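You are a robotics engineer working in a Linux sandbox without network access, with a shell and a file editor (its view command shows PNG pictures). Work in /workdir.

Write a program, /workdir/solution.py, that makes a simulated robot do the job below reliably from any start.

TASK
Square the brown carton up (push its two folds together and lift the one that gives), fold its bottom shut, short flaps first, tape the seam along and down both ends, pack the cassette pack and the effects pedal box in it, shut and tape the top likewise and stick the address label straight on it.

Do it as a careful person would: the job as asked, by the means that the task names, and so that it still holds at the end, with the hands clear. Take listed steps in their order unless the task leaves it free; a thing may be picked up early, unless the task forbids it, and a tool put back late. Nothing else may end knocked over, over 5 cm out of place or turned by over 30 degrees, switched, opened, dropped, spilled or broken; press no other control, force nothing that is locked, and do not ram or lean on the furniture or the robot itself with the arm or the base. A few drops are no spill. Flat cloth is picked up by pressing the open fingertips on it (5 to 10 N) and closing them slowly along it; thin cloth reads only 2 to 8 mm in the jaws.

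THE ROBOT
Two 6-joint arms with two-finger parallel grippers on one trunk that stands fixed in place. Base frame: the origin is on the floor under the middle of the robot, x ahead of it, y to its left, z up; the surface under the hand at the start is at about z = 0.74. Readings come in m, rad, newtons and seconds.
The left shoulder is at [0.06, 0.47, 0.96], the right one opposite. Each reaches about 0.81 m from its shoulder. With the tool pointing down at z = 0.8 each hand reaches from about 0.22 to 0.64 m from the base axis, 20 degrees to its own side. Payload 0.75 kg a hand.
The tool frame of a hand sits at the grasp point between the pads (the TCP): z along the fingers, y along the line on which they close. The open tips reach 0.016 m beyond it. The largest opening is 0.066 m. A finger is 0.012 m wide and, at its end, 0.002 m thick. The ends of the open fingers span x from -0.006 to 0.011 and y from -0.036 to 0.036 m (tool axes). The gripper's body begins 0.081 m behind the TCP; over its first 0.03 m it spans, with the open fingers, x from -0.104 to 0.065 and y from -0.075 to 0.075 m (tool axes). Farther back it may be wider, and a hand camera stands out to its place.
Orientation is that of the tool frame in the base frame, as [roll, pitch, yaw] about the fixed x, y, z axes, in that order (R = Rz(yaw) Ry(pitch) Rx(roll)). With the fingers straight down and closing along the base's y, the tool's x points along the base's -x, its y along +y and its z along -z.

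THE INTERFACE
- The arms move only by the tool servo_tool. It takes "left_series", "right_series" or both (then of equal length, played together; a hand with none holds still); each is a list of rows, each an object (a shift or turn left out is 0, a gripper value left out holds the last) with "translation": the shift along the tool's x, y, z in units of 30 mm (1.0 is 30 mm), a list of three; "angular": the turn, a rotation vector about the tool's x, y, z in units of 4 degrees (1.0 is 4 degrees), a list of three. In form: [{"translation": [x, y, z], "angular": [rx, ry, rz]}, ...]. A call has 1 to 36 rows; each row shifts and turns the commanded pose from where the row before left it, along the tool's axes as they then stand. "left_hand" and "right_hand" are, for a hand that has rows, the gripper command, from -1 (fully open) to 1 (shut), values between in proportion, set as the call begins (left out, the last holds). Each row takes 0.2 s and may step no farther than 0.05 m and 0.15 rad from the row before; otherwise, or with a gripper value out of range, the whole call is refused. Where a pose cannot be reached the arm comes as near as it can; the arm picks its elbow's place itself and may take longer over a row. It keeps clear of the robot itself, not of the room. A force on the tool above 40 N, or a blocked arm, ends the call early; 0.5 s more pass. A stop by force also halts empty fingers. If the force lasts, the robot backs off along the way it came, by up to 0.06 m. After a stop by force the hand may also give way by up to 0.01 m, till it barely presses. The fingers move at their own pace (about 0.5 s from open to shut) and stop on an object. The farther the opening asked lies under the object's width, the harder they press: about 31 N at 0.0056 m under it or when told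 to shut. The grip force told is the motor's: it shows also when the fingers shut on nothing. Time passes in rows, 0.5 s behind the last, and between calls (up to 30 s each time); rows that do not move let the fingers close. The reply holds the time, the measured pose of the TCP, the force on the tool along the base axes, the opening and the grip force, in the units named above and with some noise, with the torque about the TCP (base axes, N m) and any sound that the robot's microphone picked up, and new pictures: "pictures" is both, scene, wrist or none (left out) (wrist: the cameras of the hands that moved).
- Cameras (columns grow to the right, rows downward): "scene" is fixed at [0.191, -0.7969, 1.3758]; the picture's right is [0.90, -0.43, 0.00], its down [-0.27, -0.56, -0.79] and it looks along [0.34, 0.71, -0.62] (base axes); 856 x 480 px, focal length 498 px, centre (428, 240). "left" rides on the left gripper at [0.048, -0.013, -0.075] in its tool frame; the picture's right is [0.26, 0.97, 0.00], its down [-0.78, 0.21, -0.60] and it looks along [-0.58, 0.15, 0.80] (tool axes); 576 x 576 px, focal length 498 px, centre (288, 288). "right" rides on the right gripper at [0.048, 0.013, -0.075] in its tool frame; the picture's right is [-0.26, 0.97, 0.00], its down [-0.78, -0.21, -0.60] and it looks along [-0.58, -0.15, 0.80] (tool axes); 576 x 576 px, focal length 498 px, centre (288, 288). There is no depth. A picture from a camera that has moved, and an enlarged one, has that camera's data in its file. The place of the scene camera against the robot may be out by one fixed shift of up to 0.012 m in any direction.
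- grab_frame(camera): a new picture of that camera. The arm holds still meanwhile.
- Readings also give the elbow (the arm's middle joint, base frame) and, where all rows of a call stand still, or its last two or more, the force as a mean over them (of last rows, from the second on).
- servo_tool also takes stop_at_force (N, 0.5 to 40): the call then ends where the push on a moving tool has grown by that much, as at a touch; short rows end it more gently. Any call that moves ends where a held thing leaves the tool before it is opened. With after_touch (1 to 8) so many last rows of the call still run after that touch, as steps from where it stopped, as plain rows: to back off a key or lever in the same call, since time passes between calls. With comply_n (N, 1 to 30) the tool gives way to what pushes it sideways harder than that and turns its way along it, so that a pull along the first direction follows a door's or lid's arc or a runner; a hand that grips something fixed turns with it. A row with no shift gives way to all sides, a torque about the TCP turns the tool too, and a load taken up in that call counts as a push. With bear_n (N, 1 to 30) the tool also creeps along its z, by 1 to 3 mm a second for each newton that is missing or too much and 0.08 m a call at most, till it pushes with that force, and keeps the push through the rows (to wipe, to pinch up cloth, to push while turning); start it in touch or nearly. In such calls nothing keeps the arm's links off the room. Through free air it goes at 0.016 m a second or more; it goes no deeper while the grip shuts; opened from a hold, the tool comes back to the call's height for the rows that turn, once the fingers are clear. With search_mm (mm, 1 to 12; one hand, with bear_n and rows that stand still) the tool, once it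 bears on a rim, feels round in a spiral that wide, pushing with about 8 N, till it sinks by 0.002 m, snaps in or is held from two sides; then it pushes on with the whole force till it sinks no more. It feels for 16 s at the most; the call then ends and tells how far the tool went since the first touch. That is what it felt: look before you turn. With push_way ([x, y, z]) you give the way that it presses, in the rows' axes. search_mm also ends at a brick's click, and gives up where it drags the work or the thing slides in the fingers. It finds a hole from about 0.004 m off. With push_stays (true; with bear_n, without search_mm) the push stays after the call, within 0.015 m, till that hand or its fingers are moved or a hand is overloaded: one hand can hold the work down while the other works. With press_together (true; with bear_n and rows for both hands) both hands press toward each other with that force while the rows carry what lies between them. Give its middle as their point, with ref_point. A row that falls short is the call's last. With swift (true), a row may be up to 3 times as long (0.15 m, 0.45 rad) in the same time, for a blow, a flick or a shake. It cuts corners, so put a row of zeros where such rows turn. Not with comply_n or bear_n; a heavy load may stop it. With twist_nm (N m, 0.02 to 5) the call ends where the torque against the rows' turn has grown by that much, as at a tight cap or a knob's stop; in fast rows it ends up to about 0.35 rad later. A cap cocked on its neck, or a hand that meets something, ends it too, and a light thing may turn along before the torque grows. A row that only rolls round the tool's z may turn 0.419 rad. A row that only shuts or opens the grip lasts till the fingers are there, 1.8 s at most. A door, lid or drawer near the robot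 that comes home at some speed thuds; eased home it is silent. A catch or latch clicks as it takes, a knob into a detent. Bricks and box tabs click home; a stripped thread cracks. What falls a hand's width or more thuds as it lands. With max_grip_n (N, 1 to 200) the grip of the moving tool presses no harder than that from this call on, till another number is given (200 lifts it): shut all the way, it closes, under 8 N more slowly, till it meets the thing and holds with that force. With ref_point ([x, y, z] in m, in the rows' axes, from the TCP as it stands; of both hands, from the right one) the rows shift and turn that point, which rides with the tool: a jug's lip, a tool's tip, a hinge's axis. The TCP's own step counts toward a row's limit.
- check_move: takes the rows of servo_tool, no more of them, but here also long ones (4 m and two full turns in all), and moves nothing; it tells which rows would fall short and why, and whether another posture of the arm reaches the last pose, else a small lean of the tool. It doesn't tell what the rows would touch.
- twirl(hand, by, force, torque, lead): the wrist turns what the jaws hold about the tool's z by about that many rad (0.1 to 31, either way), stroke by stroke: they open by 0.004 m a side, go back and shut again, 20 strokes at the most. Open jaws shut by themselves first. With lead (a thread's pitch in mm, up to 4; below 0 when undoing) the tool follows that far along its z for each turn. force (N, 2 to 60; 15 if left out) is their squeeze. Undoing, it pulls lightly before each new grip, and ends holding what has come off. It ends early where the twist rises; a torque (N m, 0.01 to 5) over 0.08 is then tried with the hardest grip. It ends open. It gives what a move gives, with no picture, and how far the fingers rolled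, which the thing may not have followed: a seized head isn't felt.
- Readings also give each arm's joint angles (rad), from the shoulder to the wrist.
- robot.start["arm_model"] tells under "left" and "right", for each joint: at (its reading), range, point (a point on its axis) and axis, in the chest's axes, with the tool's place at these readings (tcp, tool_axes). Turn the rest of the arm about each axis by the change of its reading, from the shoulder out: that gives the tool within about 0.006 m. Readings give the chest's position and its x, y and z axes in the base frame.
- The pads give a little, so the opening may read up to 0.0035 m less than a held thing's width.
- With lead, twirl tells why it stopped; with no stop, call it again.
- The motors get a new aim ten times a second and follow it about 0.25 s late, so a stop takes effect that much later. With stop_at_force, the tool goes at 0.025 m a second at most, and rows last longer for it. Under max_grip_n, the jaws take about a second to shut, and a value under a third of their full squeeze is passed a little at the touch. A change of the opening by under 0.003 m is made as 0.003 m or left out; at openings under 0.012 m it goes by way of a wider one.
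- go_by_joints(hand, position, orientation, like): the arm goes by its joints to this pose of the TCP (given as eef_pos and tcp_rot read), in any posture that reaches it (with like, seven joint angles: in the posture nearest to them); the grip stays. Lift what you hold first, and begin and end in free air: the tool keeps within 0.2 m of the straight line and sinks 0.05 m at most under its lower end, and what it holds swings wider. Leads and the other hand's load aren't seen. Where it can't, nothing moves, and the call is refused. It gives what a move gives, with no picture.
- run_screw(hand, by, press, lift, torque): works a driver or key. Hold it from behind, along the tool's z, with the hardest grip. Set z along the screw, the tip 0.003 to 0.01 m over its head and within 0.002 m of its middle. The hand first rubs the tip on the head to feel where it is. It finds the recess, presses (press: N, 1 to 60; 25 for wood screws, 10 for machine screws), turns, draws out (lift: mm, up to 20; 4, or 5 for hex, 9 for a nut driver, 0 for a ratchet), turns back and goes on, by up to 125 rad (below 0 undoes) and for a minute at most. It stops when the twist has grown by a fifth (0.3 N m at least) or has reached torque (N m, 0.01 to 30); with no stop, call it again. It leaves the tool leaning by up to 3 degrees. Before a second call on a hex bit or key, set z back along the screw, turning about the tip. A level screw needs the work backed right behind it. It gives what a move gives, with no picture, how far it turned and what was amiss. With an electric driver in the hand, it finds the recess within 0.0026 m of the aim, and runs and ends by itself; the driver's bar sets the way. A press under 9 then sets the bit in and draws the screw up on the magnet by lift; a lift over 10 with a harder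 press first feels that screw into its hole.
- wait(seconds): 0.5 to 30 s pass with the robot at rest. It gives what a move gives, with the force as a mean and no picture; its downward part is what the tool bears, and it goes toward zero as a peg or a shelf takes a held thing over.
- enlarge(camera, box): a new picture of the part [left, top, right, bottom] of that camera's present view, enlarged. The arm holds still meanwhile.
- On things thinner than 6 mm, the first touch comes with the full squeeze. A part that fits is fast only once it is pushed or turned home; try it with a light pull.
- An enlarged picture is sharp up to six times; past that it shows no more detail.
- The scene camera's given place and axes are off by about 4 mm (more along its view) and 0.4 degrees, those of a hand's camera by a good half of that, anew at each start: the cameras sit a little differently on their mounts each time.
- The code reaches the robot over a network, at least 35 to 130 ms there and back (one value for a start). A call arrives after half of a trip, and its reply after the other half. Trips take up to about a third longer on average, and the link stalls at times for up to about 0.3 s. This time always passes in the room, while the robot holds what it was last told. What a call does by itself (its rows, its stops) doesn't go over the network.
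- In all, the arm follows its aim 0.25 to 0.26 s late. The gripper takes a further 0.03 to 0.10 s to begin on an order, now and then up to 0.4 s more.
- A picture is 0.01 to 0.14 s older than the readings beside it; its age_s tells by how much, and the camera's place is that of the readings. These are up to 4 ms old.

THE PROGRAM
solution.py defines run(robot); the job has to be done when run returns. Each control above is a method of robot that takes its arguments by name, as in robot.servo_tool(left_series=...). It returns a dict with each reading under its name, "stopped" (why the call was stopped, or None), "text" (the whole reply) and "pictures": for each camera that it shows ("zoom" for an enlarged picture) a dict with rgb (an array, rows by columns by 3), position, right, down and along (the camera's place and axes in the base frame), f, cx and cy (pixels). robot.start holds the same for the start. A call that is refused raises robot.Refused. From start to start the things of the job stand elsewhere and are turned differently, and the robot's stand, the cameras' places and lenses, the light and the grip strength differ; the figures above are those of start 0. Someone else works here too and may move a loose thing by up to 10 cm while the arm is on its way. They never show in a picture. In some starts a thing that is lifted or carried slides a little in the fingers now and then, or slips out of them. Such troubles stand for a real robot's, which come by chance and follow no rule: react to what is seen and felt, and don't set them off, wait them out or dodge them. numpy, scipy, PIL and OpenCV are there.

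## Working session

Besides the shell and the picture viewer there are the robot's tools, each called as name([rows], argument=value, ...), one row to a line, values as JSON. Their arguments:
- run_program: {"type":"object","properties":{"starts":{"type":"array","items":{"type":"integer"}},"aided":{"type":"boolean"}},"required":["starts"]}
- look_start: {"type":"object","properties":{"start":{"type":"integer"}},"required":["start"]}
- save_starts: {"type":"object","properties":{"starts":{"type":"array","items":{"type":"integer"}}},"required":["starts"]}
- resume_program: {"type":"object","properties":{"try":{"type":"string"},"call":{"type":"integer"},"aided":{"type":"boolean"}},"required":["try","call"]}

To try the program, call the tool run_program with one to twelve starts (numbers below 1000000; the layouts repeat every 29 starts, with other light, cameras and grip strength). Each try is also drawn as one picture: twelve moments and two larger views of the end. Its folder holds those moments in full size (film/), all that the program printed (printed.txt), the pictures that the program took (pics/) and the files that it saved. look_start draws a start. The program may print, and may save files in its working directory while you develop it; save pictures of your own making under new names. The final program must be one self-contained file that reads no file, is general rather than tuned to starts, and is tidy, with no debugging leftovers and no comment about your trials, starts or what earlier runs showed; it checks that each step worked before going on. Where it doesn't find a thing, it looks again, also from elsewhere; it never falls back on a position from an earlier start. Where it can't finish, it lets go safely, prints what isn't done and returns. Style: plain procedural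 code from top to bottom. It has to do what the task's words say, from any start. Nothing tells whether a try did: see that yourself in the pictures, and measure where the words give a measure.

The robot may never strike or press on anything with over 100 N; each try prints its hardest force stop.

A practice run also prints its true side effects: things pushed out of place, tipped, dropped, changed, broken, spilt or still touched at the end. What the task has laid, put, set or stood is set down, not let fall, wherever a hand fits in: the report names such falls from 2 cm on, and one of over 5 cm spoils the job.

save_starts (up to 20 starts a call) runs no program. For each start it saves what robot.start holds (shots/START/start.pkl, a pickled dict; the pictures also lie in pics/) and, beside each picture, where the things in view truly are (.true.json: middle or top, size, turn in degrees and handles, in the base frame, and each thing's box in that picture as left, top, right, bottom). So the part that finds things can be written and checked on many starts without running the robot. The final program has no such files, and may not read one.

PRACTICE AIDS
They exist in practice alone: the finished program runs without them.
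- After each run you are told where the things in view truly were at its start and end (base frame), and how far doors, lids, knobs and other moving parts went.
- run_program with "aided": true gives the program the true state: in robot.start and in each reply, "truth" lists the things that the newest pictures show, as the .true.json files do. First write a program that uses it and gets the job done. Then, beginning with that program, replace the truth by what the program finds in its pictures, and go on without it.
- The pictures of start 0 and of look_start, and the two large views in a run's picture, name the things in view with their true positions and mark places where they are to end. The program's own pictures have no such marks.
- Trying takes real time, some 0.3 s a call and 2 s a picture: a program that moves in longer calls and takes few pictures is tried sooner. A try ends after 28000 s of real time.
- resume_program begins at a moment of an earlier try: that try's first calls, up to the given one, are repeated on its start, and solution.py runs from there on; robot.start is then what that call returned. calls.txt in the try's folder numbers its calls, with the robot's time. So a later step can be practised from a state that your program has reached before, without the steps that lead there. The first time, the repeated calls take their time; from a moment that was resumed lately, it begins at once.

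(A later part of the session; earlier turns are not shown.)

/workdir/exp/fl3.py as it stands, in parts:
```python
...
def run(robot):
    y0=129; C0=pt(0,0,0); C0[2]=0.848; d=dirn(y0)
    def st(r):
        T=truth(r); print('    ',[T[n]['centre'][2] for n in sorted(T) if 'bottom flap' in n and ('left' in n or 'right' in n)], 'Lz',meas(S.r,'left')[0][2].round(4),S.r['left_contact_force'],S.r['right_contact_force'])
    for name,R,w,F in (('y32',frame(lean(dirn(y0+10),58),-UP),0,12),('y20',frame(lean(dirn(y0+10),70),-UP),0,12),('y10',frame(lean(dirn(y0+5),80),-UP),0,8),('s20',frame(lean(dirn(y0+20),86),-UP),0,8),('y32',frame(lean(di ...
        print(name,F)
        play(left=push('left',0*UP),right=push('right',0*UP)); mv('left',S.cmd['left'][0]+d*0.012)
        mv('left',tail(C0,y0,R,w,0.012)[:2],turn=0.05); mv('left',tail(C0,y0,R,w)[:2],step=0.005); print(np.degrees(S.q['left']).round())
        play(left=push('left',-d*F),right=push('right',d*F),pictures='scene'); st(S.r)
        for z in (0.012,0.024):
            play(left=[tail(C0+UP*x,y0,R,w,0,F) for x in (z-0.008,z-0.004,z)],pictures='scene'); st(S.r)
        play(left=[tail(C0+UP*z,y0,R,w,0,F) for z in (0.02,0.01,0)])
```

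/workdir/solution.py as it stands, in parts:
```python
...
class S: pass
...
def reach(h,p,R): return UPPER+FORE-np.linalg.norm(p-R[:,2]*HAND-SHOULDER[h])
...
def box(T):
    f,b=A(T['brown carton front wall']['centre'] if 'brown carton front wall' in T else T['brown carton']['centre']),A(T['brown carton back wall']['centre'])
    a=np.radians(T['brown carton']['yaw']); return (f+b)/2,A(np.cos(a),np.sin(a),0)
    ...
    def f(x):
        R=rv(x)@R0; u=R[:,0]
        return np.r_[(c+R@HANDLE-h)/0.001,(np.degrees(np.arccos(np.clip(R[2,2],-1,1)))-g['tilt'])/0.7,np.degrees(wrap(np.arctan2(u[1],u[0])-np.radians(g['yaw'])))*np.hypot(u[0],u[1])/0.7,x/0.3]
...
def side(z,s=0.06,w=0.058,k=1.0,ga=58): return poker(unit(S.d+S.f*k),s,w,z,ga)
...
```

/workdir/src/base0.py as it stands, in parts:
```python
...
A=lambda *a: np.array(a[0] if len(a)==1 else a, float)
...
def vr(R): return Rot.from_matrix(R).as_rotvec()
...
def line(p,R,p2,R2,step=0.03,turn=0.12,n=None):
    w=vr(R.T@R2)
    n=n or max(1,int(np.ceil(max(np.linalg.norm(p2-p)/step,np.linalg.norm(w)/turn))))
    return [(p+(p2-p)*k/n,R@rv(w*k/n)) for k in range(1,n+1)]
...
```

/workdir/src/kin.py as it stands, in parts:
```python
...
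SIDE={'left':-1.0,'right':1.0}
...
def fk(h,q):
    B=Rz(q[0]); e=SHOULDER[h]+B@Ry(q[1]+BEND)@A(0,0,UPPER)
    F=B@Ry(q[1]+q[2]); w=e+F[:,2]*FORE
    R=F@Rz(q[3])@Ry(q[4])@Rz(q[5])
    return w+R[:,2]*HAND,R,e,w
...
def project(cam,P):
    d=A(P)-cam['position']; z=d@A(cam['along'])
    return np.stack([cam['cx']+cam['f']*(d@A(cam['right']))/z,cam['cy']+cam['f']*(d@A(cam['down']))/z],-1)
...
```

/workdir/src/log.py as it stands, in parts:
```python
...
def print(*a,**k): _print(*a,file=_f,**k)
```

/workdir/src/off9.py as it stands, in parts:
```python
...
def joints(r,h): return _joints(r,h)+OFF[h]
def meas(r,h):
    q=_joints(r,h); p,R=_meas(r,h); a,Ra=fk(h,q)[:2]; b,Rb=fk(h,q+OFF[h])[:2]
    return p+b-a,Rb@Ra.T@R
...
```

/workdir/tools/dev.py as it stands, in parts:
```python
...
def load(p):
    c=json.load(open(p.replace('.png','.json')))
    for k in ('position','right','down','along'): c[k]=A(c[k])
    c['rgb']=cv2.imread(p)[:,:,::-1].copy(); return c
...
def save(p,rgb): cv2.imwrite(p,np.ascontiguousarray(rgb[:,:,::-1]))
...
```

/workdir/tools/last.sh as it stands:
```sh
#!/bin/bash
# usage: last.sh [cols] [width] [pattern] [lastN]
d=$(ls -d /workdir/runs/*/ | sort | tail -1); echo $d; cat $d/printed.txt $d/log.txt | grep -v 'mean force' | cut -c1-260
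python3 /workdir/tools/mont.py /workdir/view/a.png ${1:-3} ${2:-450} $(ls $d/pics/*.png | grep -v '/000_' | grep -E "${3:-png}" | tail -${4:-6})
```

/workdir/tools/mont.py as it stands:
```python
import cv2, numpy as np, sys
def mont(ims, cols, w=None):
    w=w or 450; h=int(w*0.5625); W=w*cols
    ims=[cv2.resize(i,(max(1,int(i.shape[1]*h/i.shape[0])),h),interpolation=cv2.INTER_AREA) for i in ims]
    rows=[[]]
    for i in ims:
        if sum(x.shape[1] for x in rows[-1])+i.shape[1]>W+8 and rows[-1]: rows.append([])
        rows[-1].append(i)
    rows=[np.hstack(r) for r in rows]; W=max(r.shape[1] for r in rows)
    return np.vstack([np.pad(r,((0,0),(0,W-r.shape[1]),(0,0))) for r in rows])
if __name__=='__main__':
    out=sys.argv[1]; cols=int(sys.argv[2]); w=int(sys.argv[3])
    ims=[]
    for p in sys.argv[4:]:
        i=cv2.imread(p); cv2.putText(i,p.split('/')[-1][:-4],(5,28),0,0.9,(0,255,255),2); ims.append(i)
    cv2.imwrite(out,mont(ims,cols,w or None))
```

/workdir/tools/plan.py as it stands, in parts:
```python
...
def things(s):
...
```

resume_program(try="089_start9", call=540, aided=true)

```text
start 9: the program ran to its end; ended at 1016 s after 30 calls; force stops 0; side effects: none; picture: runs/090_start9/film.png
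truly, at the start (base frame, m): brown carton middle [0.49, -0.055, 0.742], turned -90.0 degrees; cassette pack middle [0.548, 0.108, 0.775], turned 164.0 degrees; brown carton inside top [0.445, -0.055, 0.818], turned -90.0 degrees; effects pedal box middle [0.387, 0.18, 0.764], turned -94.0 degrees; address label middle [0.62, 0.24, 0.815], turned -90.0 degrees; brown carton back bottom flap middle [0.401, -0.205, 0.751], turned to 0.0 degrees (shut 90.0, open 0.0); brown carton front bottom flap middle [0.401, -0.055, 0.742], turned to 0.0 degrees (shut 90.0, open 0.0); brown carton back wall middle [0.49, -0.205, 0.751], turned to 178.0 degrees (shut 90.0, open 0.0); brown carton left bottom flap middle [0.405, -0.025, 0.748], turned to 0.0 degrees (shut 90.0, open 0.0); brown carton left wall middle [0.49, -0.025, 0.748], turned to 2.0 degrees (shut 90.0, open 0.0); brown carton back top flap middle [0.579, -0.205, 0.751], turned to 0.0 degrees (shut 90.0, open 0.0); brown carton front top flap middle [0.579, -0.055, 0.742], turned to 0.0 degrees (shut 90.0, open 0.0); brown carton left top flap middle [0.575, -0.025, 0.748], turned to 0.0 degrees (shut 90.0, open 0.0); label feeder middle [0.646, 0.24, 0.777], turned -90.0 degrees; red tape gun middle [0.529, -0.486, 0.769], turned 10.0 degrees
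truly, at the end (base frame, m): brown carton middle [0.36, -0.144, 0.792], turned 120.0 degrees; address label middle [0.396, -0.125, 0.845], turned -150.0 degrees; brown carton front top flap middle [0.393, -0.125, 0.843], turned to 90.2 degrees (shut 90.0, open 0.0); brown carton right top flap middle [0.391, -0.045, 0.832], turned to 100.4 degrees (shut 90.0, open 0.0); brown carton back top flap middle [0.459, -0.085, 0.843], turned to 90.2 degrees (shut 90.0, open 0.0); brown carton right wall middle [0.372, -0.012, 0.792], turned to 89.2 degrees (shut 90.0, open 0.0); brown carton left top flap middle [0.46, -0.165, 0.839], turned to 89.9 degrees (shut 90.0, open 0.0); brown carton back wall middle [0.492, -0.066, 0.792], turned to 90.8 degrees (shut 90.0, open 0.0); brown carton left wall middle [0.479, -0.197, 0.792], turned to 89.2 degrees (shut 90.0, open 0.0); brown carton left bottom flap middle [0.46, -0.165, 0.745], turned to 89.7 degrees (shut 90.0, open 0.0); red tape gun middle [0.53, -0.487, 0.769], turned 13.0 degrees
truly, parts that move: brown carton back bottom flap turns from 90 (shut) to 0 (open) degrees: 0 at the start, 0 to 0 on the way, 0 at the end; brown carton front bottom flap turns from 90 (shut) to 0 (open) degrees: 0 at the start, 0 to 90 on the way, 90 at the end; brown carton back wall turns from 90 (shut) to 0 (open) degrees: 178 at the start, 90.8 to 178 on the way, 90.8 at the end; brown carton left bottom flap turns from 90 (shut) to 0 (open) degrees: 0 at the start, 0 to 89.7 on the way, 89.7 at the end; brown carton left wall turns from 90 (shut) to 0 (open) degrees: 2 at the start, 2 to 89.2 on the way, 89.2 at the end; brown carton back top flap turns from 90 (shut) to 0 (open) degrees: 0 at the start, 0 to 90.3 on the way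, 90.2 at the end; brown carton front top flap turns from 90 (shut) to 0 (open) degrees: 0 at the start, 0 to 90.3 on the way, 90.2 at the end; brown carton left top flap turns from 90 (shut) to 0 (open) degrees: 0 at the start, 0 to 90 on the way, 89.9 at the end
```

```bash
cd /workdir; tools/last.sh 4 400 png 16
```

```text
/workdir/runs/090_start9/
[544]  r p [ 0.445 -0.2    0.86 ] err [-0.4  0.3  0.1] [0.1 0.1 0. ] F [3.3, -0.4, 17.9] w 0.0401 1.3
   label ([0.419, -0.164, 0.853], -142.0, 0, [0.844, 0.861], [0.076, 0.114, 0.0])
[546]  r p [ 0.435 -0.186  0.861] err [ 4.3 -5.8  0.5] [ 0.1 -0.3 -0.4] F [7.4, -2.2, 7.5] w 0.0398 0.1
   label ([0.419, -0.164, 0.853], -142.0, 0, [0.844, 0.861], [0.076, 0.114, 0.0])
[549]  l p [ 0.382 -0.117  0.863] err [ 0.3  0.9 -4.3] [0.3 0.1 0.1] F [2.2, -4.3, -3.2] w 0.0121 0.0
   label ([0.418, -0.162, 0.85], -142.0, 0, [0.844, 0.856], [0.076, 0.114, 0.0])
[552]  l p [ 0.378 -0.112  0.862] err [ 0.9 -0.1 -7.1] [0.4 0.2 0.3] F [5.1, -6.2, -4.0] w 0.0121 0.0
   label ([0.417, -0.162, 0.849], -142.0, 0, [0.844, 0.853], [0.076, 0.114, 0.0])
[554]  l p [ 0.372 -0.103  0.863] err [ 0.7  0.8 -6.7] [0.3 0.3 0.4] F [3.0, -7.0, -4.0] w 0.0121 0.0
   label ([0.417, -0.162, 0.845], -142.0, 0, [0.844, 0.845], [0.076, 0.114, 0.0])
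[556]  l p [ 0.362 -0.091  0.863] err [ 0.6  1.1 -6.3] [0.3 0.3 0.5] F [3.5, -6.2, -2.7] w 0.0121 0.1
   label ([0.417, -0.162, 0.845], -142.0, 0, [0.844, 0.845], [0.076, 0.114, 0.0])
[558]  l p [ 0.341 -0.064  0.864] err [ 0.8  0.3 -5.3] [0.2 0.3 0.5] F [3.4, -6.1, -4.2] w 0.0121 0.0
   label ([0.417, -0.162, 0.845], -142.0, 0, [0.844, 0.845], [0.076, 0.114, 0.0])
   label ([0.417, -0.162, 0.845], -142.0, 0, [0.844, 0.845], [0.076, 0.114, 0.0])
[563]  r p [ 0.389 -0.123  0.861] err [ 4.7 -2.2  0.6] [ 0.5 -0.  -0.5] F [-2.3, -7.7, 8.2] w 0.0399 0.1
   label ([0.396, -0.126, 0.845], -150.0, 0, [0.844, 0.845], [0.076, 0.114, 0.0])
   label ([0.396, -0.125, 0.845], -150.0, 0, [0.844, 0.845], [0.076, 0.114, 0.0])
```

View /workdir/view/a.png

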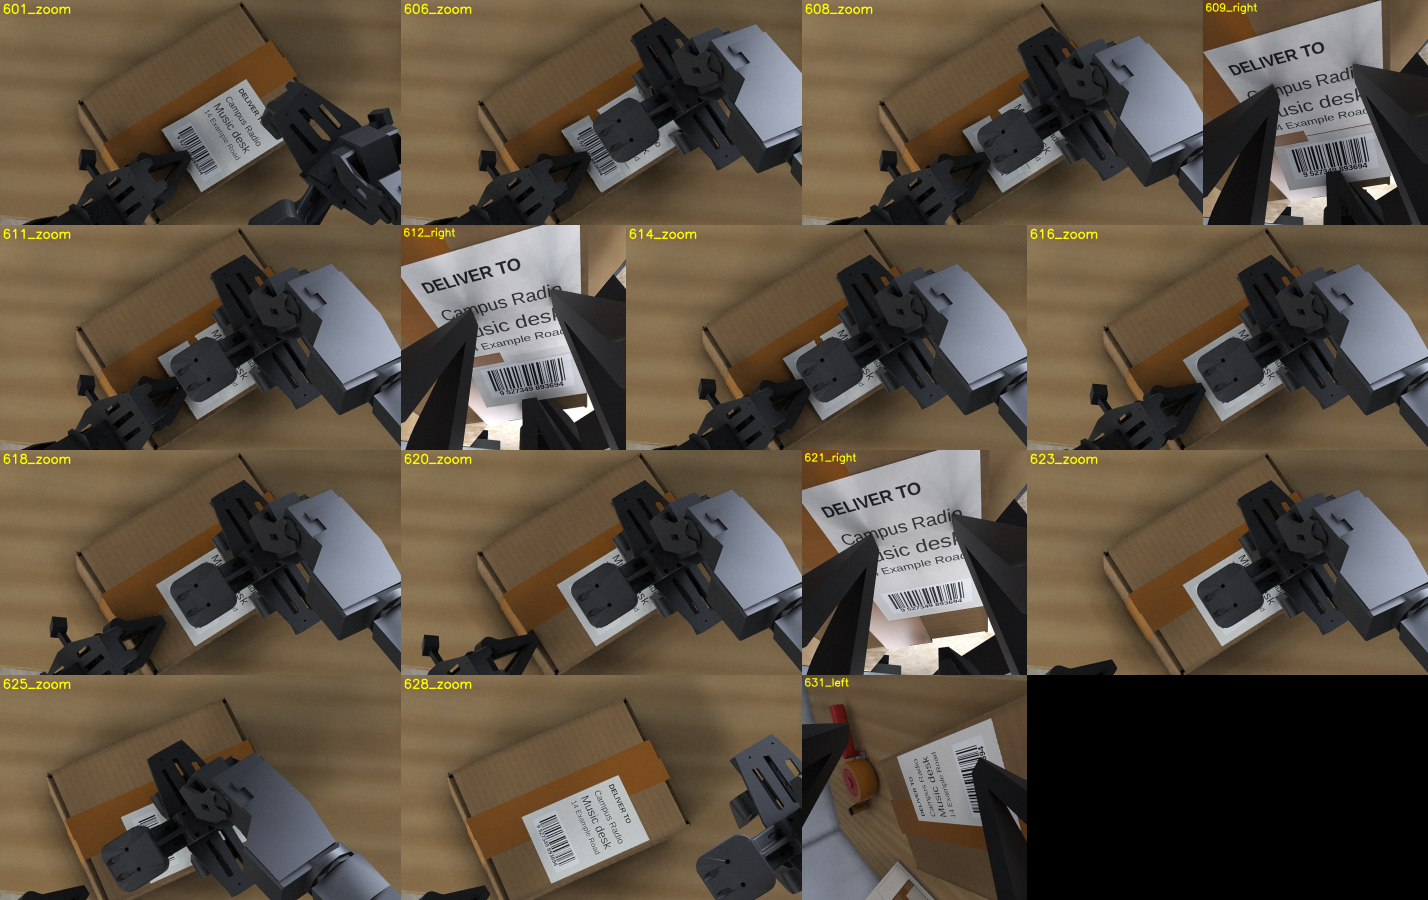

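```bash
cd /workdir; cat exp/s2.py exp/s3.py; echo; cat tools/cal3.py; cat tools/lay.py; cat runs/088_start9/calls.txt | tail -22 | head -8
```

```text
def run(robot):
    a=np.radians(-88); u=A(np.cos(a),np.sin(a),0); v=A(-u[1],u[0],0); c=A(0.492,-0.044,0.74)
    Rr=S.cmd['right'][1]; low=Rr[:,1]*np.sign(-Rr[2,1])*0.034+Rr[:,2]*0.016
    at=lambda a,r=0.125:c+u*0.105-v*0.02+r*(u*np.cos(np.radians(a))+UP*np.sin(np.radians(a)))-low
    def arc(a0,a1): play(right=[(at(a),Rr) for a in np.linspace(a0,a1,int(abs(a1-a0)/5)+1)])
    def ang():
        r=zoom(c+u*0.07,0.2); return truth(r)['brown carton back wall']['now']*-1+180
    def free():
        p=S.cmd['right'][0]; mv('right',p+u*0.1-UP*0.01,p+u*0.2-UP*0.01,step=0.012); return ang()
    a=free(); print('84 ->',a); robot.wait(seconds=20); print('later',ang())
    for top,w in ((94,5),(94,30),(110,1),(110,30)):
        mv('right',at(a-10)+u*0.06,at(a-10)); arc(a-10,top); robot.wait(seconds=w); b=ang(); a=free(); print(top,w,b,'->',a)
    robot.wait(seconds=30); print('later',ang())
def run(robot):
    a=np.radians(-90); u=A(np.cos(a),np.sin(a),0); v=A(-u[1],u[0],0); c=A(0.499,-0.033,0.74)
    mv('left',S.cmd['left'][0]+A(-0.03,0.02,0.02),S.cmd['left'][0]+A(-0.05,0.1,0.15),S.cmd['left'][0]+A(-0.05,0.3,0.25))
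    hg=c-v*0.051+UP*0.153+u*0.02
    R=frame(-UP*0.7-u*0.6+v*0.35,-v)
    tip=lambda a,r=0.05:(hg+r*(-v*np.cos(a)-UP*np.sin(a))-R[:,2]*0.016,R)
    jmv('right',*tip(-0.9),grip=1); settle('right')
    for top,w in ((45,0),(70,0),(70,5),(70,20)):
        play(right=[tip(a) for a in np.radians(np.arange(-20,top+1,5))]); sh('right')
        if w: robot.wait(seconds=w)
        snap(c+u*0.07)
        play(right=[tip(a) for a in np.radians(np.arange(top,-21,-5))]); snap(c+u*0.07)

import sys
exec(open('/workdir/src/base0.py').read()+open('/workdir/src/kin.py').read())
def grav(h,q):
    p,R,e,w=fk(h,q); J=jac(h,q); B=Rz(q[0]); F=B@Ry(q[1]+q[2]); s=SHOULDER[h]
    ax=J[3:].T; at=[s,s,e,w,w,w]
    ms=[(1,0.8,(s+e)/2),(2,0.7,(e+w)/2),(5,0.8,w+R@A(-0.008,0,0.09))]
    return A([sum(ax[j]@np.cross(c-at[j],[0,0,-9.81*m]) for k,m,c in ms if k>=j) for j in range(6)])
def skew(v): return A([[0,-v[2],v[1]],[v[2],0,-v[0]],[-v[1],v[0],0]])
for run in sys.argv[2:]:
    E=pickle.load(open(f'/workdir/runs/{run}/E.pkl','rb')); opt=sys.argv[1]
    rows=[];rhs=[]; names=[]
    for h,q,e,way,rd in E:
        J=jac(h,q); p,R=fk(h,q)[:2]; g=grav(h,q); c=p-A(0.7,-0.15,0.85)
        blocks={'off':J}
        if 'g' in opt: blocks['g']=(J*g)[:,1:5]
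        if 's' in opt: blocks['s']=(J*np.tanh(g/0.05))[:,3:6]
        if 'w' in opt: blocks['w']=J*way
        if 't' in opt: blocks['t']=np.block([[R,np.zeros((3,3))],[np.zeros((3,3)),R]])[:,:5]
        if 'b' in opt: blocks['b']=np.block([[np.eye(3),-skew(p-SHOULDER[h])],[np.zeros((3,3)),np.eye(3)]])[:,:5]
        X=np.hstack(list(blocks.values())); Z=np.zeros_like(X)
        G=np.block([[np.eye(3),-skew(c),c[:,None]],[np.zeros((3,3)),np.eye(3),np.zeros((3,1))]])
        rows.append(np.hstack([X,Z,G] if h=='left' else [Z,X,G])); rhs.append(e)
    W=np.tile([1,1,1,0.3,0.3,0.3],len(rows)); X=np.vstack(rows); y=np.concatenate(rhs)
    x=np.linalg.solve((X.T*W**2)@X+np.eye(X.shape[1])*(0.001/0.03)**2,(X.T*W**2)@y); r=(y-X@x).reshape(-1,6)
    print(run,opt,'resid mm',(r[:,:3].std(0)*1000).round(1),'deg',np.degrees(r[:,3:].std(0)).round(2),'gauge',(x[-7:]*1000).round(1))
    k=0
    for h in 'lr':
        s=''
        for n,b in blocks.items():
            v=x[k:k+b.shape[1]]; k+=b.shape[1]; s+=f' {n} {np.r_[v[:3]*1000,np.degrees(v[3:])].round(1) if n in "tb" else np.degrees(v).round(2)}'
        print('   ',h,s)
exec(open('/workdir/tools/dev.py').read())
ims=[]
for s in range(29):
    T={}
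    for f in glob.glob(f'shots/{s}/pics/*.true.json'):
        j=json.load(open(f))
        for t in (j if isinstance(j,list) else j.get('things',[])): T[t['name']]=t
    im=np.full((200,300,3),255,np.uint8); P=lambda p:(int(150-(p[1]+0.13)*250),int(200-(p[0]-0.15)*250))
    def rect_(c,yaw,l,w,col):
        a=np.radians(yaw); u=A(np.cos(a),np.sin(a)); v=A(-u[1],u[0]); cv2.polylines(im,[np.array([P(A(c[:2])+u*x*l/2+v*y*w/2) for x,y in ((1,1),(1,-1),(-1,-1),(-1,1))])],True,col,1)
    for n,t in T.items():
        c=t.get('centre')
        if c is None: continue
        if n=='brown carton':
            a=np.radians(t['yaw']); u=A(np.cos(a),np.sin(a),0); rect_(A(c)+u*0.075,t['yaw'],0.36,0.25,(140,90,30)); cv2.circle(im,P(A(c)-u*0.105),3,(140,90,30),-1)
        elif 'cassette' in n: rect_(c,t['yaw'],0.112,0.054,(255,120,0))
        elif 'pedal' in n: rect_(c,t['yaw'],0.105,0.052,(0,150,150))
        elif n=='label feeder': rect_(c,t['yaw'],0.118,0.12,(0,0,0))
        elif n=='address label': rect_(c,t['yaw'],0.076,0.114,(150,150,255))
        elif n=='red tape gun': rect_(c,t['yaw'],0.3,0.1,(255,0,0))
        elif n=='carton leaflet': rect_(c,t['yaw'],0.3,0.1,(0,200,0))
        elif 'carton' not in n: print(s,n,c)
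    rect_((0.45,-0.13),130,0.217,0.157,(200,200,200)); cv2.circle(im,P((0.06,0.47)),150,(220,220,255)); cv2.circle(im,P((0.06,-0.47)),150,(220,220,255))
    cv2.putText(im,str(s),(3,14),0,0.5,(0,0,0)); cv2.rectangle(im,(0,0),(299,199),(0,0,0)); ims.append(im)
ims.append(ims[0]*0+255)
save('view/a.png',np.vstack([np.hstack(ims[i:i+6]) for i in range(0,30,6)]))
497 946.4 s servo_tool
498 949.5 s go_by_joints
499 951.5 s servo_tool
500 951.6 s grab_frame
501 955.3 s go_by_joints
502 955.4 s grab_frame
503 957.4 s servo_tool
504 958.4 s servo_tool
```

```bash
cd /workdir; cat tools/dev.py; cat tools/cal2.py; python3 - <<'E'
exec(open('/workdir/tools/dev.py').read())
ims=[]
for s in range(29):
    st=pickle.load(open(f'shots/{s}/start.pkl','rb')); c=st['pictures']['scene']
    xs=np.linspace(0.95,0.1,170); ys=np.linspace(0.65,-0.85,300); X,Y=np.meshgrid(xs,ys,indexing='ij')
    uv=project(c,np.stack([X,Y,X*0+0.74],-1)).astype(np.float32)
    im=cv2.remap(np.ascontiguousarray(c['rgb']),uv[...,0],uv[...,1],cv2.INTER_LINEAR)
    for x in (0.3,): cv2.line(im,(0,int((0.95-x)*200)),(10,int((0.95-x)*200)),(255,0,0))
    cv2.line(im,(int((0.65-0.3)*200),160),(int((0.65-0.3)*200),170),(255,0,0))
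    cv2.putText(im,str(s),(3,14),0,0.5,(255,255,0)); ims.append(im)
ims.append(ims[0]*0)
save('view/a.png',np.vstack([np.hstack(ims[i:i+5]) for i in range(0,30,5)]))
E
```

```text
import sys,os,glob
os.chdir('/workdir')
exec(open('src/base0.py').read()); exec(open('src/kin.py').read())
sys.path.insert(0,'/workdir/tools')
from mont import mont
def load(p):
    c=json.load(open(p.replace('.png','.json')))
    for k in ('position','right','down','along'): c[k]=A(c[k])
    c['rgb']=cv2.imread(p)[:,:,::-1].copy(); return c
def rect(cam,o,u,v,ur,vr_,res=0.0005):
    a=np.arange(ur[0],ur[1],res); b=np.arange(vr_[1],vr_[0],-res)
    P=o+a[None,:,None]*u+b[:,None,None]*v
    px=project(cam,P).astype(np.float32)
    return cv2.remap(cam['rgb'],px[...,0],px[...,1],cv2.INTER_CUBIC)
def grid(im,ur,vr_,res,st=0.01):
    im=im.copy(); ov=im.copy()
    for a in np.arange(np.ceil(ur[0]/st)*st,ur[1],st):
        x=int(round((a-ur[0])/res)); cv2.line(ov,(x,0),(x,im.shape[0]),(0,255,255),1)
        if round(a/st)%2==0: cv2.putText(im,str(int(round(a*1000))),(x-12,12),0,0.4,(255,255,255),1)
    for b in np.arange(np.ceil(vr_[0]/st)*st,vr_[1],st):
        y=int(round((vr_[1]-b)/res)); cv2.line(ov,(0,y),(im.shape[1],y),(0,255,255),1)
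        if round(b/st)%2==0: cv2.putText(im,str(int(round(b*1000))),(2,y+4),0,0.4,(255,255,255),1)
    return cv2.addWeighted(im,0.8,ov,0.2,0)
def save(p,rgb): cv2.imwrite(p,np.ascontiguousarray(rgb[:,:,::-1]))
def plot(x,y,c=None,title='',W=300,H=240):
    im=np.full((H,W,3),255,np.uint8); x,y=np.asarray(x,float),np.asarray(y,float)
    x0,x1,y0,y1=x.min(),x.max()+1e-12,y.min(),y.max()+1e-12; X=lambda v:int(10+(v-x0)/(x1-x0)*(W-20)); Y=lambda v:int(H-18-(v-y0)/(y1-y0)*(H-50))
    cv2.line(im,(X(0),0),(X(0),H),(200,200,200)); cv2.line(im,(0,Y(0)),(W,Y(0)),(200,200,200))
    col=[(255,0,0),(0,0,255),(0,160,0),(255,140,0),(160,0,160),(0,0,0)]
    for i in range(len(x)): cv2.circle(im,(X(x[i]),Y(y[i])),2,col[int(c[i])%6] if c is not None else (0,0,0),-1)
    cv2.putText(im,title,(2,12),0,0.4,(0,0,0)); cv2.putText(im,f'y {y0:.3g}..{y1:.3g}',(2,25),0,0.4,(0,0,0)); cv2.putText(im,f'x {x0:.3g}..{x1:.3g}',(2,H-3),0,0.4,(0,0,0)); cv2.rectangle(im,(0,0),(W-1,H-1),(0,0,0)); return im
import sys
exec(open('/workdir/src/base0.py').read()+open('/workdir/src/kin.py').read())
from scipy.optimize import least_squares
from scipy.sparse import lil_matrix
run=sys.argv[1]; M,D=pickle.load(open(f'/workdir/runs/{run}/M.pkl','rb')); n=len(D)
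def Rc(c):
    U,_,V=np.linalg.svd(np.column_stack([c['right'],c['down'],c['along']])); return U@V
R0=[Rc(d[1]) for d in D]; P0=[A(d[1]['position']) for d in D]
def nrm(c,x): return np.column_stack([(x[:,0]+.5-c['cx'])/c['f'],(x[:,1]+.5-c['cy'])/c['f'],np.ones(len(x))])
N={k:(nrm(D[k[0]][1],a[:30]),nrm(D[k[1]][1],b[:30])) for k,(a,b) in M.items()}
def unpack(x):
    y=x[3:].reshape(n,6); return unit([-0.85+x[0],x[1],0.5]),x[2],[P0[i]+y[i,:3] for i in range(n)],Rot.from_rotvec(y[:,3:]).as_matrix()@A(R0),y
sig=A([[0.003]*3+[0.004]*3 if d[0]=='scene' else [0.01]*3+[0.06]*3 for d in D])
def f(x):
    nn,d0,P,R,y=unpack(x); O=A(0.76,-0.15,0.83)+nn*d0; out=[]
    for (i,j),(a,b) in N.items():
        r=a@R[i].T; X=P[i]+r*(((O-P[i])@nn)/(r@nn))[:,None]; z=(X-P[j])@R[j]
        out.append(((z[:,:2]/z[:,2:]-b[:,:2])*498/0.4).ravel())
    return np.concatenate(out+[(y/sig).ravel()])
x=np.zeros(3+6*n); m=len(f(x)); J=lil_matrix((m,len(x)),dtype=int); k=0
for (i,j),(a,b) in N.items():
    e=k+2*len(a); J[k:e,:3]=1; J[k:e,3+6*i:9+6*i]=1; J[k:e,3+6*j:9+6*j]=1; k=e
for i in range(6*n): J[k+i,3+i]=1
from scipy.optimize._numdiff import approx_derivative,group_columns
G=group_columns(J)
for it in range(12):
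    r=f(x); w=1/np.sqrt(1+(r/(2 if it>4 else 100))**2); w[k:]=1
    Jx=approx_derivative(f,x,sparsity=(J,G),method='2-point').multiply(w[:,None]).tocsr()
    x=x-np.linalg.solve((Jx.T@Jx).toarray(),Jx.T@(r*w))
print('rms px',np.median(abs(f(x)[:k]))*0.4*1.48)
nn,d0,P,R,y=unpack(x); print(nn,d0,y[1])
out=[]
ST={}; fh=open(f'/workdir/runs/{run}/state.pkl','rb')
try:
    while True: a=pickle.load(fh); ST.setdefault(a[0],a[1]['rd'])
except EOFError: pass
GR=[int(l.split()[0]) for l in open(f'/workdir/runs/{run}/calls.txt') if 'grab_frame' in l or 'enlarge' in l]
for i,d in enumerate(D):
    d=(d[0],d[1],ST[GR[i]],d[3])
    if d[0]=='scene': continue
    h=d[0]; p,Rt=meas(d[2],h); dR=R[i]@R0[i].T; pt=P[i]+dR@(p-P0[i]); q=joints(d[2],h)
    e=np.r_[pt-p,vr(dR)]; out.append((h,q,e,d[3],d[2]))
    if i%4==0: print(h[0],np.degrees(q).round(0),'tcp',(e[:3]*1000).round(1),'rot in tool',np.degrees(Rt.T@e[3:]).round(1),'dq',np.degrees(np.linalg.solve(jac(h,q),e)).round(1))
pickle.dump(out,open(f'/workdir/runs/{run}/E.pkl','wb'))
```

View /workdir/view/a.png

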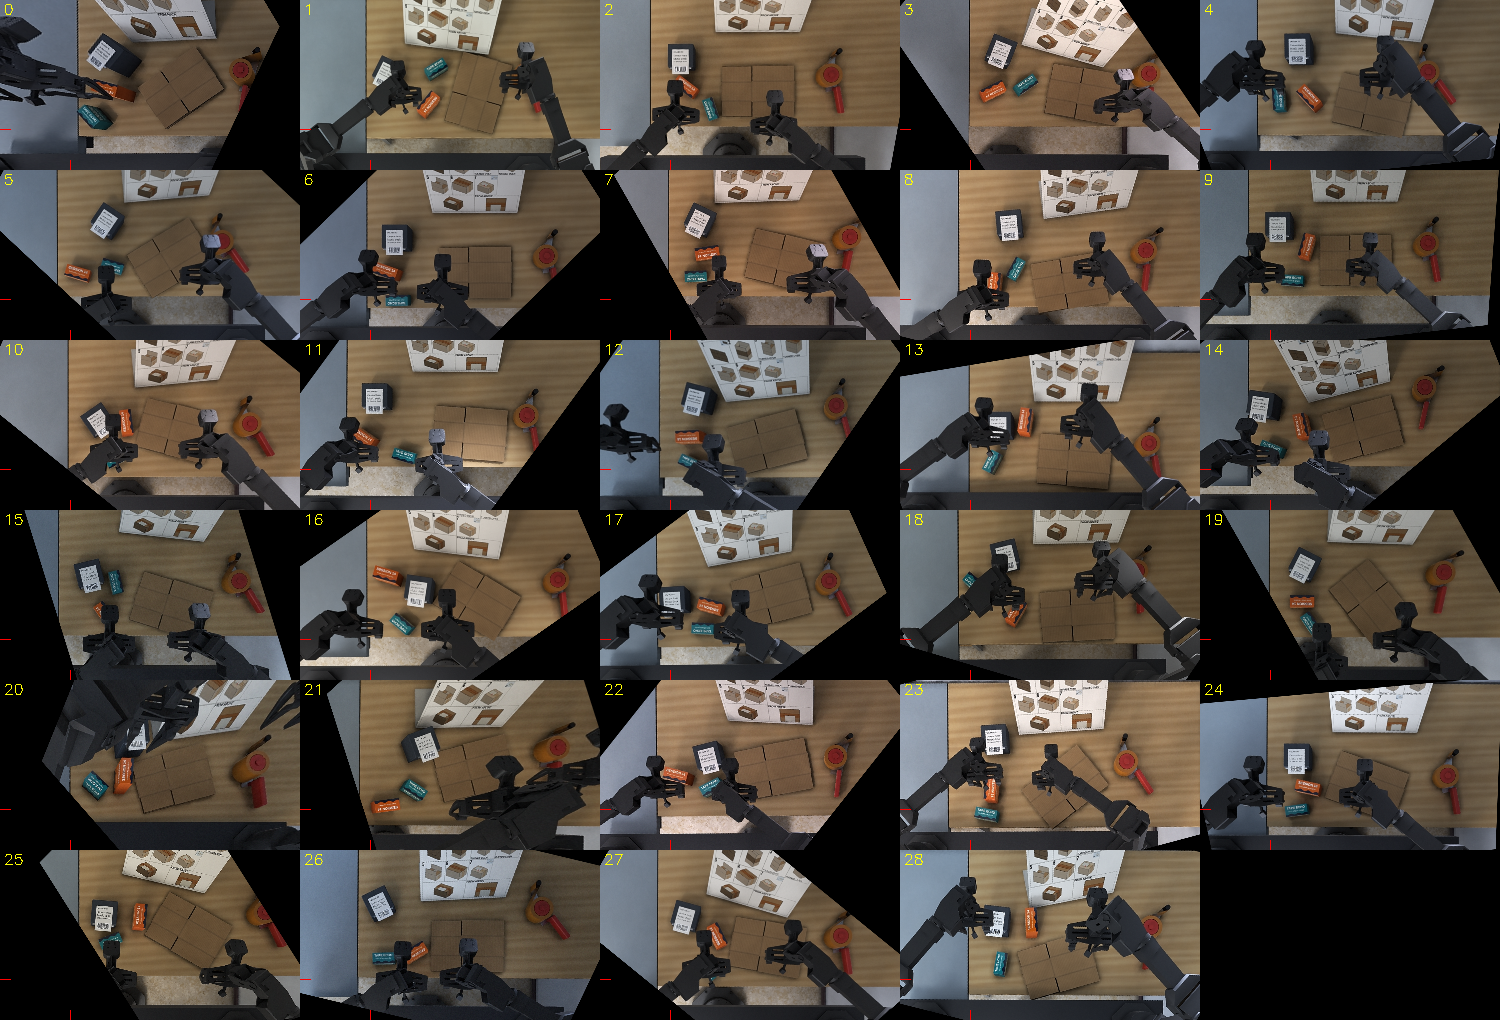

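```bash
cd /workdir; df -h . | tail -1; du -sh runs; python3 - <<'E'
exec(open('/workdir/tools/dev.py').read())
E=[]
for s in range(29):
    st=pickle.load(open(f'shots/{s}/start.pkl','rb'))
    for h in ('left','right'):
        p,R=meas(st,h); a,Ra=fk(h,joints(st,h))[:2]; c=st['pictures'][h]
        Rc=np.column_stack([c['right'],c['down'],c['along']])
        E.append(np.r_[(p-a)*1000,np.degrees(vr(R@Ra.T)),R.T@(A(c['position'])-p)*1000*A(1,SIDE[h],1),c['f'],p[2]])
E=A(E); print(E.mean(0),E.std(0),E.min(0),E.max(0),sep='\n')
print({k:v for k,v in c.items() if k!='rgb'}); print(list(st)); print(st['text'][:1500])
print(np.round(R.T@Rc,3))
E
```

```text
/dev/vda        252G  2.7G   79G   4% /
1.1G	runs
[  0.1198  -0.1348  -0.0389  -0.0134  -0.0414  -0.008   47.6818  12.6515 -74.9389 497.5      1.0334]
[0.2883 0.223  0.3239 0.0508 0.0582 0.0724 0.6543 0.5636 0.3934 0.     0.0319]
[ -0.5472  -0.6166  -0.7055  -0.1301  -0.175   -0.146   46.7052  11.6908 -75.5281 497.5      0.9678]
[  0.7695   0.3503   0.6121   0.1311   0.0717   0.1363  49.7739  13.7849 -74.0008 497.5      1.0975]
{'position': array([ 0.2698, -0.147 ,  1.1732]), 'right': array([ 0.2556,  0.9667, -0.0136]), 'down': array([ 0.7785, -0.1974,  0.5957]), 'along': array([ 0.5732, -0.1629, -0.8031]), 'f': 497.5, 'cx': 288.0, 'cy': 288.0, 'age_s': 0.114}
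['stopped', 'text', 'time_s', 'left_eef_pos', 'left_tcp_rot', 'left_contact_force', 'left_torque', 'left_width', 'left_gripper_force', 'left_joint angles', 'left_elbow', 'right_eef_pos', 'right_tcp_rot', 'right_contact_force', 'right_torque', 'right_width', 'right_gripper_force', 'right_joint angles', 'right_elbow', 'chest position', 'chest axes', 'pictures', 'arm_model']
time_s: 0.0
left_eef_pos: [0.4082, 0.2105, 1.0055]
left_tcp_rot: [3.135, -0.01, 3.14]
left_contact_force: [-1.0, 0.0, 0.3]
left_torque: [0.07, 0.04, 0.02]
left_width: 0.0661
left_gripper_force: 0.0
left_joint angles: [0.641, 0.272, 0.0, 1.391, 0.0, 1.492, 0.637]
left_elbow: [0.171, 0.3879, 1.2331]
right_eef_pos: [0.3164, -0.1599, 1.0975]
right_tcp_rot: [-3.129, -0.007, -3.142]
right_contact_force: [0.4, -0.5, -0.1]
right_torque: [0.02, 0.0, -0.01]
right_width: 0.0661
right_gripper_force: 0.0
right_joint angles: [0.881, 0.171, 0.0, 1.227, -0.002, 1.758, 0.88]
right_elbow: [0.13, -0.386, 1.2458]
chest position: [-0.0001, -0.0001, 0.9602]
chest axes: [[1.0, -0.0004, 0.0], [0.0004, 1.0, 0.0], [0.0, 0.0, 1.0]]
[[-0.255 -0.774 -0.579]
 [ 0.967 -0.205 -0.153]
 [-0.    -0.599  0.801]]
```

```bash
mkdir -p /workdir/f /workdir/x; cd /workdir; cat > f/10_base.py <<'E'
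"""Sets up the flat carton, packs it, tapes it and labels it.

The arms and cameras are first calibrated on the leaflet. Things are then found by
fitting their edges to the pictures, and every step is checked before the next one.
Lengths are in metres, forces in newtons, joint angles in radians and all other
angles in degrees.
"""
from itertools import combinations, product
from types import SimpleNamespace

import cv2
import numpy as np
from scipy.optimize import least_squares
from scipy.spatial.transform import Rotation

S = SimpleNamespace()      # what is known of the robot and of the things on the table


class Trouble(Exception):
    """A step did not work."""


# ---------------------------------------------------------------- geometry

def vec(*values):
    return np.array(values[0] if len(values) == 1 else values, float)


UP = vec(0, 0, 1)
TABLE = 0.74


def norm(v):
    return np.linalg.norm(v, axis=-1)


def unit(v):
    return v / norm(v)[..., None]


def wrap(angle, period=360):
    return (angle + period / 2) % period - period / 2


def sin(angle):
    return np.sin(np.radians(angle))


def cos(angle):
    return np.cos(np.radians(angle))


def heading(yaw):
    return vec(cos(yaw), sin(yaw), 0)


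def yaw_of(v):
    return np.degrees(np.arctan2(v[1], v[0]))


def rot(rotvec):
    return Rotation.from_rotvec(rotvec).as_matrix()


def rotvec(R):
    return Rotation.from_matrix(R).as_rotvec()


def turn(axis, angle):
    return rot(axis * np.radians(angle))


def frame(z, x):
    """The axes with this z, and with x as near to the given one as it can be."""
    z = unit(z)
    x = unit(x - z * (x @ z))
    return np.column_stack([x, np.cross(z, x), z])


def lean(side, angle):
    """The direction of fingers that point down from a hand leaning to that side."""
    return -side * sin(angle) - UP * cos(angle)


def at_height(p, z):
    return vec(p[0], p[1], z)


def between(keys, steps):
    """The rows of numbers after the first one, with steps filled in between."""
    keys = vec(keys)
    return [a + (b - a) * k / steps for a, b in zip(keys, keys[1:]) for k in range(1, steps + 1)]


def block(origin, R, low, high):
    """A box as (middle, axes, half sizes), from its corners in the given frame."""
    low, high = vec(low), vec(high)
    return origin + R @ (low + high) / 2, R, (high - low) / 2


def box_distance(points, box):
    middle, R, half = box
    out = np.abs((points - middle) @ R) - half
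    return norm(np.maximum(out, 0)) + np.minimum(out.max(-1), 0)


def balls_in(box, radius):
    """Balls (x, y, z, r) that roughly fill a box."""
    middle, R, half = box
    inner = np.maximum(half - radius * 0.75, 0)
    grid = vec(list(product(*(np.linspace(-e, e, 1 + int(np.ceil(1.6 * e / radius))) for e in inner))))
    return np.column_stack([middle + grid @ R.T, np.full(len(grid), radius)])


E
cat > f/20_arm.py <<'E'
# ---------------------------------------------------------------- the arms

HANDS = LEFT, RIGHT = 'left', 'right'
OTHER = {LEFT: RIGHT, RIGHT: LEFT}
SIDE = {LEFT: -1.0, RIGHT: 1.0}
SHOULDER = {LEFT: vec(0.06, 0.47, 0.96), RIGHT: vec(0.06, -0.47, 0.96)}
UPPER_ARM, CRANK, FOREARM, HAND = 0.30585, 0.1959, 0.3, 0.1997
LOWEST = vec(-2.2, -1.815, 0.30, -3.05, -1.83, -3.05)
HIGHEST = vec(2.2, 1.22, 3.0, 3.05, 2.199, 3.05)
TIP = 0.016                # the fingertips lie this far beyond the TCP
WIDE = 0.066
DOWN = frame(-UP, vec(-1, 0, 0))
TRUNK = [block(np.zeros(3), np.eye(3), (-0.3, -0.6, 0), (0.155, 0.6, 0.795)),
         block(np.zeros(3), np.eye(3), (-0.3, -0.6, 0), (0.07, 0.6, 0.905))]


def about_axis(axis, angle):
    i, j = (axis + 1) % 3, (axis + 2) % 3
    R = np.zeros(np.shape(angle) + (3, 3))
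    R[..., axis, axis] = 1
    R[..., i, i] = R[..., j, j] = np.cos(angle)
    R[..., j, i], R[..., i, j] = np.sin(angle), -np.sin(angle)
    return R


def links(h, q):
    """TCP, tool axes, elbow and wrist for one posture or for an array of them."""
    q = np.moveaxis(q, -1, 0)
    base = about_axis(2, q[0])
    elbow = SHOULDER[h] + (base @ about_axis(1, q[1] + CRANK))[..., 2] * UPPER_ARM
    fore = base @ about_axis(1, q[1] + q[2])
    wrist = elbow + fore[..., 2] * FOREARM
    R = fore @ about_axis(2, q[3]) @ about_axis(1, q[4]) @ about_axis(2, q[5])
    return wrist + R[..., 2] * HAND, R, elbow, wrist


def tool_pose(h, q):
    return links(h, q)[:2]


def postures(h, p, R):
    """The two postures (wrist bent either way) that give a pose, if it is in reach."""
    d = p - R[:, 2] * HAND - SHOULDER[h]
    far = norm(d)
    if not 0.05 < far < UPPER_ARM + FOREARM:
        return []
    q0, slope = np.arctan2(d[1], d[0]), np.arctan2(norm(d[:2]), d[2])
    q1 = slope - np.arccos((UPPER_ARM ** 2 + far ** 2 - FOREARM ** 2) / (2 * UPPER_ARM * far)) - CRANK
    q2 = slope + np.arccos((FOREARM ** 2 + far ** 2 - UPPER_ARM ** 2) / (2 * FOREARM * far)) - q1
    M = (about_axis(2, q0) @ about_axis(1, q1 + q2)).T @ R
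    q3, q4, q5 = np.arctan2(M[1, 2], M[0, 2]), np.arccos(np.clip(M[2, 2], -1, 1)), np.arctan2(M[2, 1], -M[2, 0])
    return [vec(q0, q1, q2, q3, q4, q5), wrap(vec(q0, q1, q2, q3 + np.pi, -q4, q5 + np.pi), 2 * np.pi)]


def slack(h, q):
    """How far the joints stay from their limits."""
    q = q - S.offset[h]
    return np.minimum(q - LOWEST, HIGHEST - q).min()


def follow(h, q, poses):
    """The postures that lead on from q through the poses, or None if the arm cannot follow."""
    out = []
    for pose in poses:
        options = postures(h, *pose[:2])
        if not options:
            return None
        step = min((wrap(option - q, 2 * np.pi) for option in options), key=lambda d: np.abs(d).sum())
        q = q + step
        if slack(h, q) < 0.02:
            return None
        out.append(q)
    return vec(out)


def jacobian(h, q):
    p, R, elbow, wrist = links(h, q)
    base = about_axis(2, q[0])
    fore = base @ about_axis(1, q[1] + q[2])
    axes = vec(UP, base[:, 1], base[:, 1], fore[:, 2], (fore @ about_axis(2, q[3]))[:, 1], R[:, 2])
    through = vec(SHOULDER[h], SHOULDER[h], elbow, wrist, wrist, wrist)
    return np.hstack([np.cross(axes, p - through), axes]).T


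def torques(h, q, force, point):
    """Joint torques for a force (base axes) that the tool exerts at a point (tool axes)."""
    return jacobian(h, q).T @ np.r_[force, np.cross(tool_pose(h, q)[1] @ point, force)]


# ---------------------------------------------------------------- keeping clear

def arm_balls(h, q, width, carried=True):
    """Centres and radii of balls that fill the arm and what it holds, for an array of postures."""
    finger = vec([0.002, 0.002, 0.011, 0.005], [0.006, 0.003, -0.003, 0.006], [-0.003, 0.003, -0.003, 0.006],
                 [0.009, 0.006, -0.02, 0.008], [-0.008, 0.006, -0.02, 0.008], [0.013, 0.009, -0.04, 0.011],
                 [-0.013, 0.009, -0.04, 0.011], [0.015, 0.012, -0.062, 0.014], [-0.015, 0.012, -0.062, 0.014])
    finger = finger + vec(0, width / 2, 0, 0)
    body = [[x, y, -0.095, 0.02] for x in (-0.009, 0.009) for y in (-0.06, -0.03, 0, 0.03, 0.06)]
    body += [[0.052, 0.013 * SIDE[h], -0.083, 0.02], [-0.08, 0, -0.112, 0.032], [-0.045, 0, -0.13, 0.018],
             [0, 0, -0.135, 0.038], [0, 0, -0.17, 0.038], [0, 0, -0.2, 0.038]]
    local = np.vstack([finger, finger * vec(1, -1, 1, 1), body, S.carried[h] if carried else np.zeros((0, 4))])
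    p, R, elbow, wrist = links(h, q)
    t = np.linspace(0.15, 1, 7)[:, None]
    centres = np.concatenate([p[:, None] + local[:, :3] @ np.swapaxes(R, 1, 2),
                              wrist[:, None] + t * (elbow - wrist)[:, None],
                              elbow[:, None] + t[:4] * (SHOULDER[h] - elbow)[:, None]], 1)
    return centres, np.r_[local[:, 3], [0.038] * 7, [0.045] * 4]


def clearance(h, q, skip=(), width=None, carried=True):
    """For each posture, the least distance from the arm to everything that is not skipped."""
    centres, radii = arm_balls(h, np.atleast_2d(q), S.width[h] if width is None else width, carried)
    gaps = [box_distance(centres, box) for name, boxes in S.things.items() if name not in skip for box in boxes]
    gaps += [box_distance(centres, box) + 0.01 for box in TRUNK]
    if 'table' not in skip:
        gaps.append(centres[..., 2] - TABLE)
    if 'arm' not in skip:
        others, other_radii = arm_balls(OTHER[h], S.q[OTHER[h]][None], S.width[OTHER[h]])
        square = (centres ** 2).sum(-1)[..., None] + (others[0] ** 2).sum(-1) - 2 * centres @ others[0].T
        gaps.append((np.sqrt(np.maximum(square, 0)) - other_radii).min(-1))
    return (np.min(gaps, 0) - radii).min(1)


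def route(h, goal):
    """Postures by which the arm gets to the goal without touching anything, or None."""
    start = S.q[h]
    ends = [(q, min(S.gap, clearance(h, q)[0] - 0.003)) for q in (start, goal)]

    def free(a, b):
        line = np.linspace(a, b, 2 + int(np.abs(b - a).max() / 0.04))
        need = np.min([np.minimum(S.gap, gap + 0.06 * np.abs(line - q).max(1)) for q, gap in ends], 0)
        return (clearance(h, line) >= need).all()

    def raised(q):
        p, R = tool_pose(h, q)
        higher = [follow(h, q, [(p + UP * z - R[:, 2] * back, R)]) for z in (0.05, 0.12, 0.2) for back in (0, 0.05)]
        higher = [x[0] for x in higher if x is not None] + [q - vec(0, a, 0, 0, 0, 0) for a in (0.2, 0.4, 0.7)]
        return [q] + [x for x in higher if slack(h, x) > 0.05 and free(q, x)]

    if free(start, goal):
        return [goal]
    outs, ins = raised(start), raised(goal)
    ways = [[a, b] for a in outs for b in ins]
    for _ in range(400):
        a, b = outs[S.rng.integers(len(outs))], ins[S.rng.integers(len(ins))]
        via = a + (b - a) * S.rng.uniform(0, 1, 6) + S.rng.normal(0, 0.3, 6) - vec(0, 0.2, 0, 0, 0, 0)
        if slack(h, via) > 0.05:
            ways.append([a, via, b])
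    weight = vec(3, 3, 2, 1, 1, 0.5)
    for way in sorted(ways, key=lambda w: norm(np.diff([start, *w, goal], axis=0) * weight).sum() + len(w)):
        if all(free(a, b) for a, b in zip(way, way[1:])):
            return [q for q in way if q is not start and q is not goal] + [goal]
    return None


E
cat > x/id.py <<'E'
def joints(r,h): return vec(r[h+'_joint angles'])[[0,1,3,4,5,6]]*vec(SIDE[h],1,1,SIDE[h],1,SIDE[h])
def run(robot):
    import pickle
    S.offset={h:np.zeros(6) for h in HANDS}; S.carried={h:np.zeros((0,4)) for h in HANDS}; S.width={h:0.066 for h in HANDS}
    S.things={'all':[block(np.zeros(3),np.eye(3),(0.2,-1,0.7),(1,1,0.82)),block(np.zeros(3),np.eye(3),(0.62,-1,0.7),(1,1,1.2))]}; S.gap=0.04; S.rng=np.random.default_rng(0)
    S.q={h:joints(robot.start,h) for h in HANDS}; D=[]; sent={}
    def gbj(h,q):
        p,R=tool_pose(h,q); j=q*vec(SIDE[h],1,1,SIDE[h],1,SIDE[h])
        r=robot.go_by_joints(hand=h,position=p.tolist(),orientation=Rotation.from_matrix(R).as_euler('xyz').tolist(),like=[j[0],j[1],0,*j[2:].tolist()])
        D.append((h,'j',q,S.q[h],joints(r,h),r['time_s'],r['stopped'])); S.q[h]=joints(r,h); sent[h]=q
    def rows(h,q,n):
        out=[]; p,R=tool_pose(h,sent[h])
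        for x in np.linspace(sent[h],q,n+1)[1:]:
            p2,R2=tool_pose(h,x); out.append({'translation':(R.T@(p2-p)/0.03).tolist(),'angular':(np.degrees(rotvec(R.T@R2))/4).tolist()}); p,R=p2,R2
        r=robot.servo_tool(**{h+'_series':out}); D.append((h,'r',q,S.q[h],joints(r,h),r['time_s'],r['stopped'])); S.q[h]=joints(r,h); sent[h]=q
        if 'out of reach' in r['text']: gbj(h,q)
    def go(h,q):
        w=route(h,q)
        if w is None: return False
        for x in w:
            a=S.q[h]
            for y in np.linspace(a,x,2+int(np.abs(x-a).max()/1.5))[1:]: gbj(h,y)
        return True
    park={h:postures(h,vec(0.3,-SIDE[h]*0.45,1.05),DOWN)[0] for h in HANDS}
    for h in HANDS: go(h,park[h])
    for h in HANDS:
        n=0
        while n<14:
            p=vec(S.rng.uniform(0.28,0.55),-SIDE[h]*S.rng.uniform(-0.1,0.4)-0.05,S.rng.uniform(0.88,1.0)); R=frame(lean(heading(S.rng.uniform(0,360)),S.rng.uniform(0,85)),S.rng.normal(0,1,3))
            s=[q for q in postures(h,p,R) if slack(h,q)>0.25 and abs(q[4])>0.3 and clearance(h,q)[0]>0.05]
            if not s or not go(h,s[0]): continue
            n+=1
            for k in range(4): rows(h,sent[h]+S.rng.choice([-1,1],6)*S.rng.uniform(0.002,0.05,6),S.rng.integers(1,6))
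            if n%4==0:
                r=robot.wait(seconds=3); D.append((h,'w',sent[h],S.q[h],joints(r,h),r['time_s'],None)); S.q[h]=joints(r,h)
        go(h,park[h]); pickle.dump(D,open('D.pkl','wb'))
E
cat f/10_base.py f/20_arm.py x/id.py > solution.py; python3 - <<'E'
import pickle,time,os
g={}; exec(open('/workdir/solution.py').read(),g); os.chdir('/tmp')
st=pickle.load(open('/workdir/shots/9/start.pkl','rb'))
class F:
    start=st; n=0
    def go_by_joints(s,hand,like,**k): s.n+=1; st[hand+'_joint angles']=like; return st
    def servo_tool(s,**k): s.n+=1; return st
    def wait(s,**k): return st
t=time.time(); f=F(); g['run'](f); print(f.n,time.time()-t)
E
```

```text
180 0.42895078659057617
```

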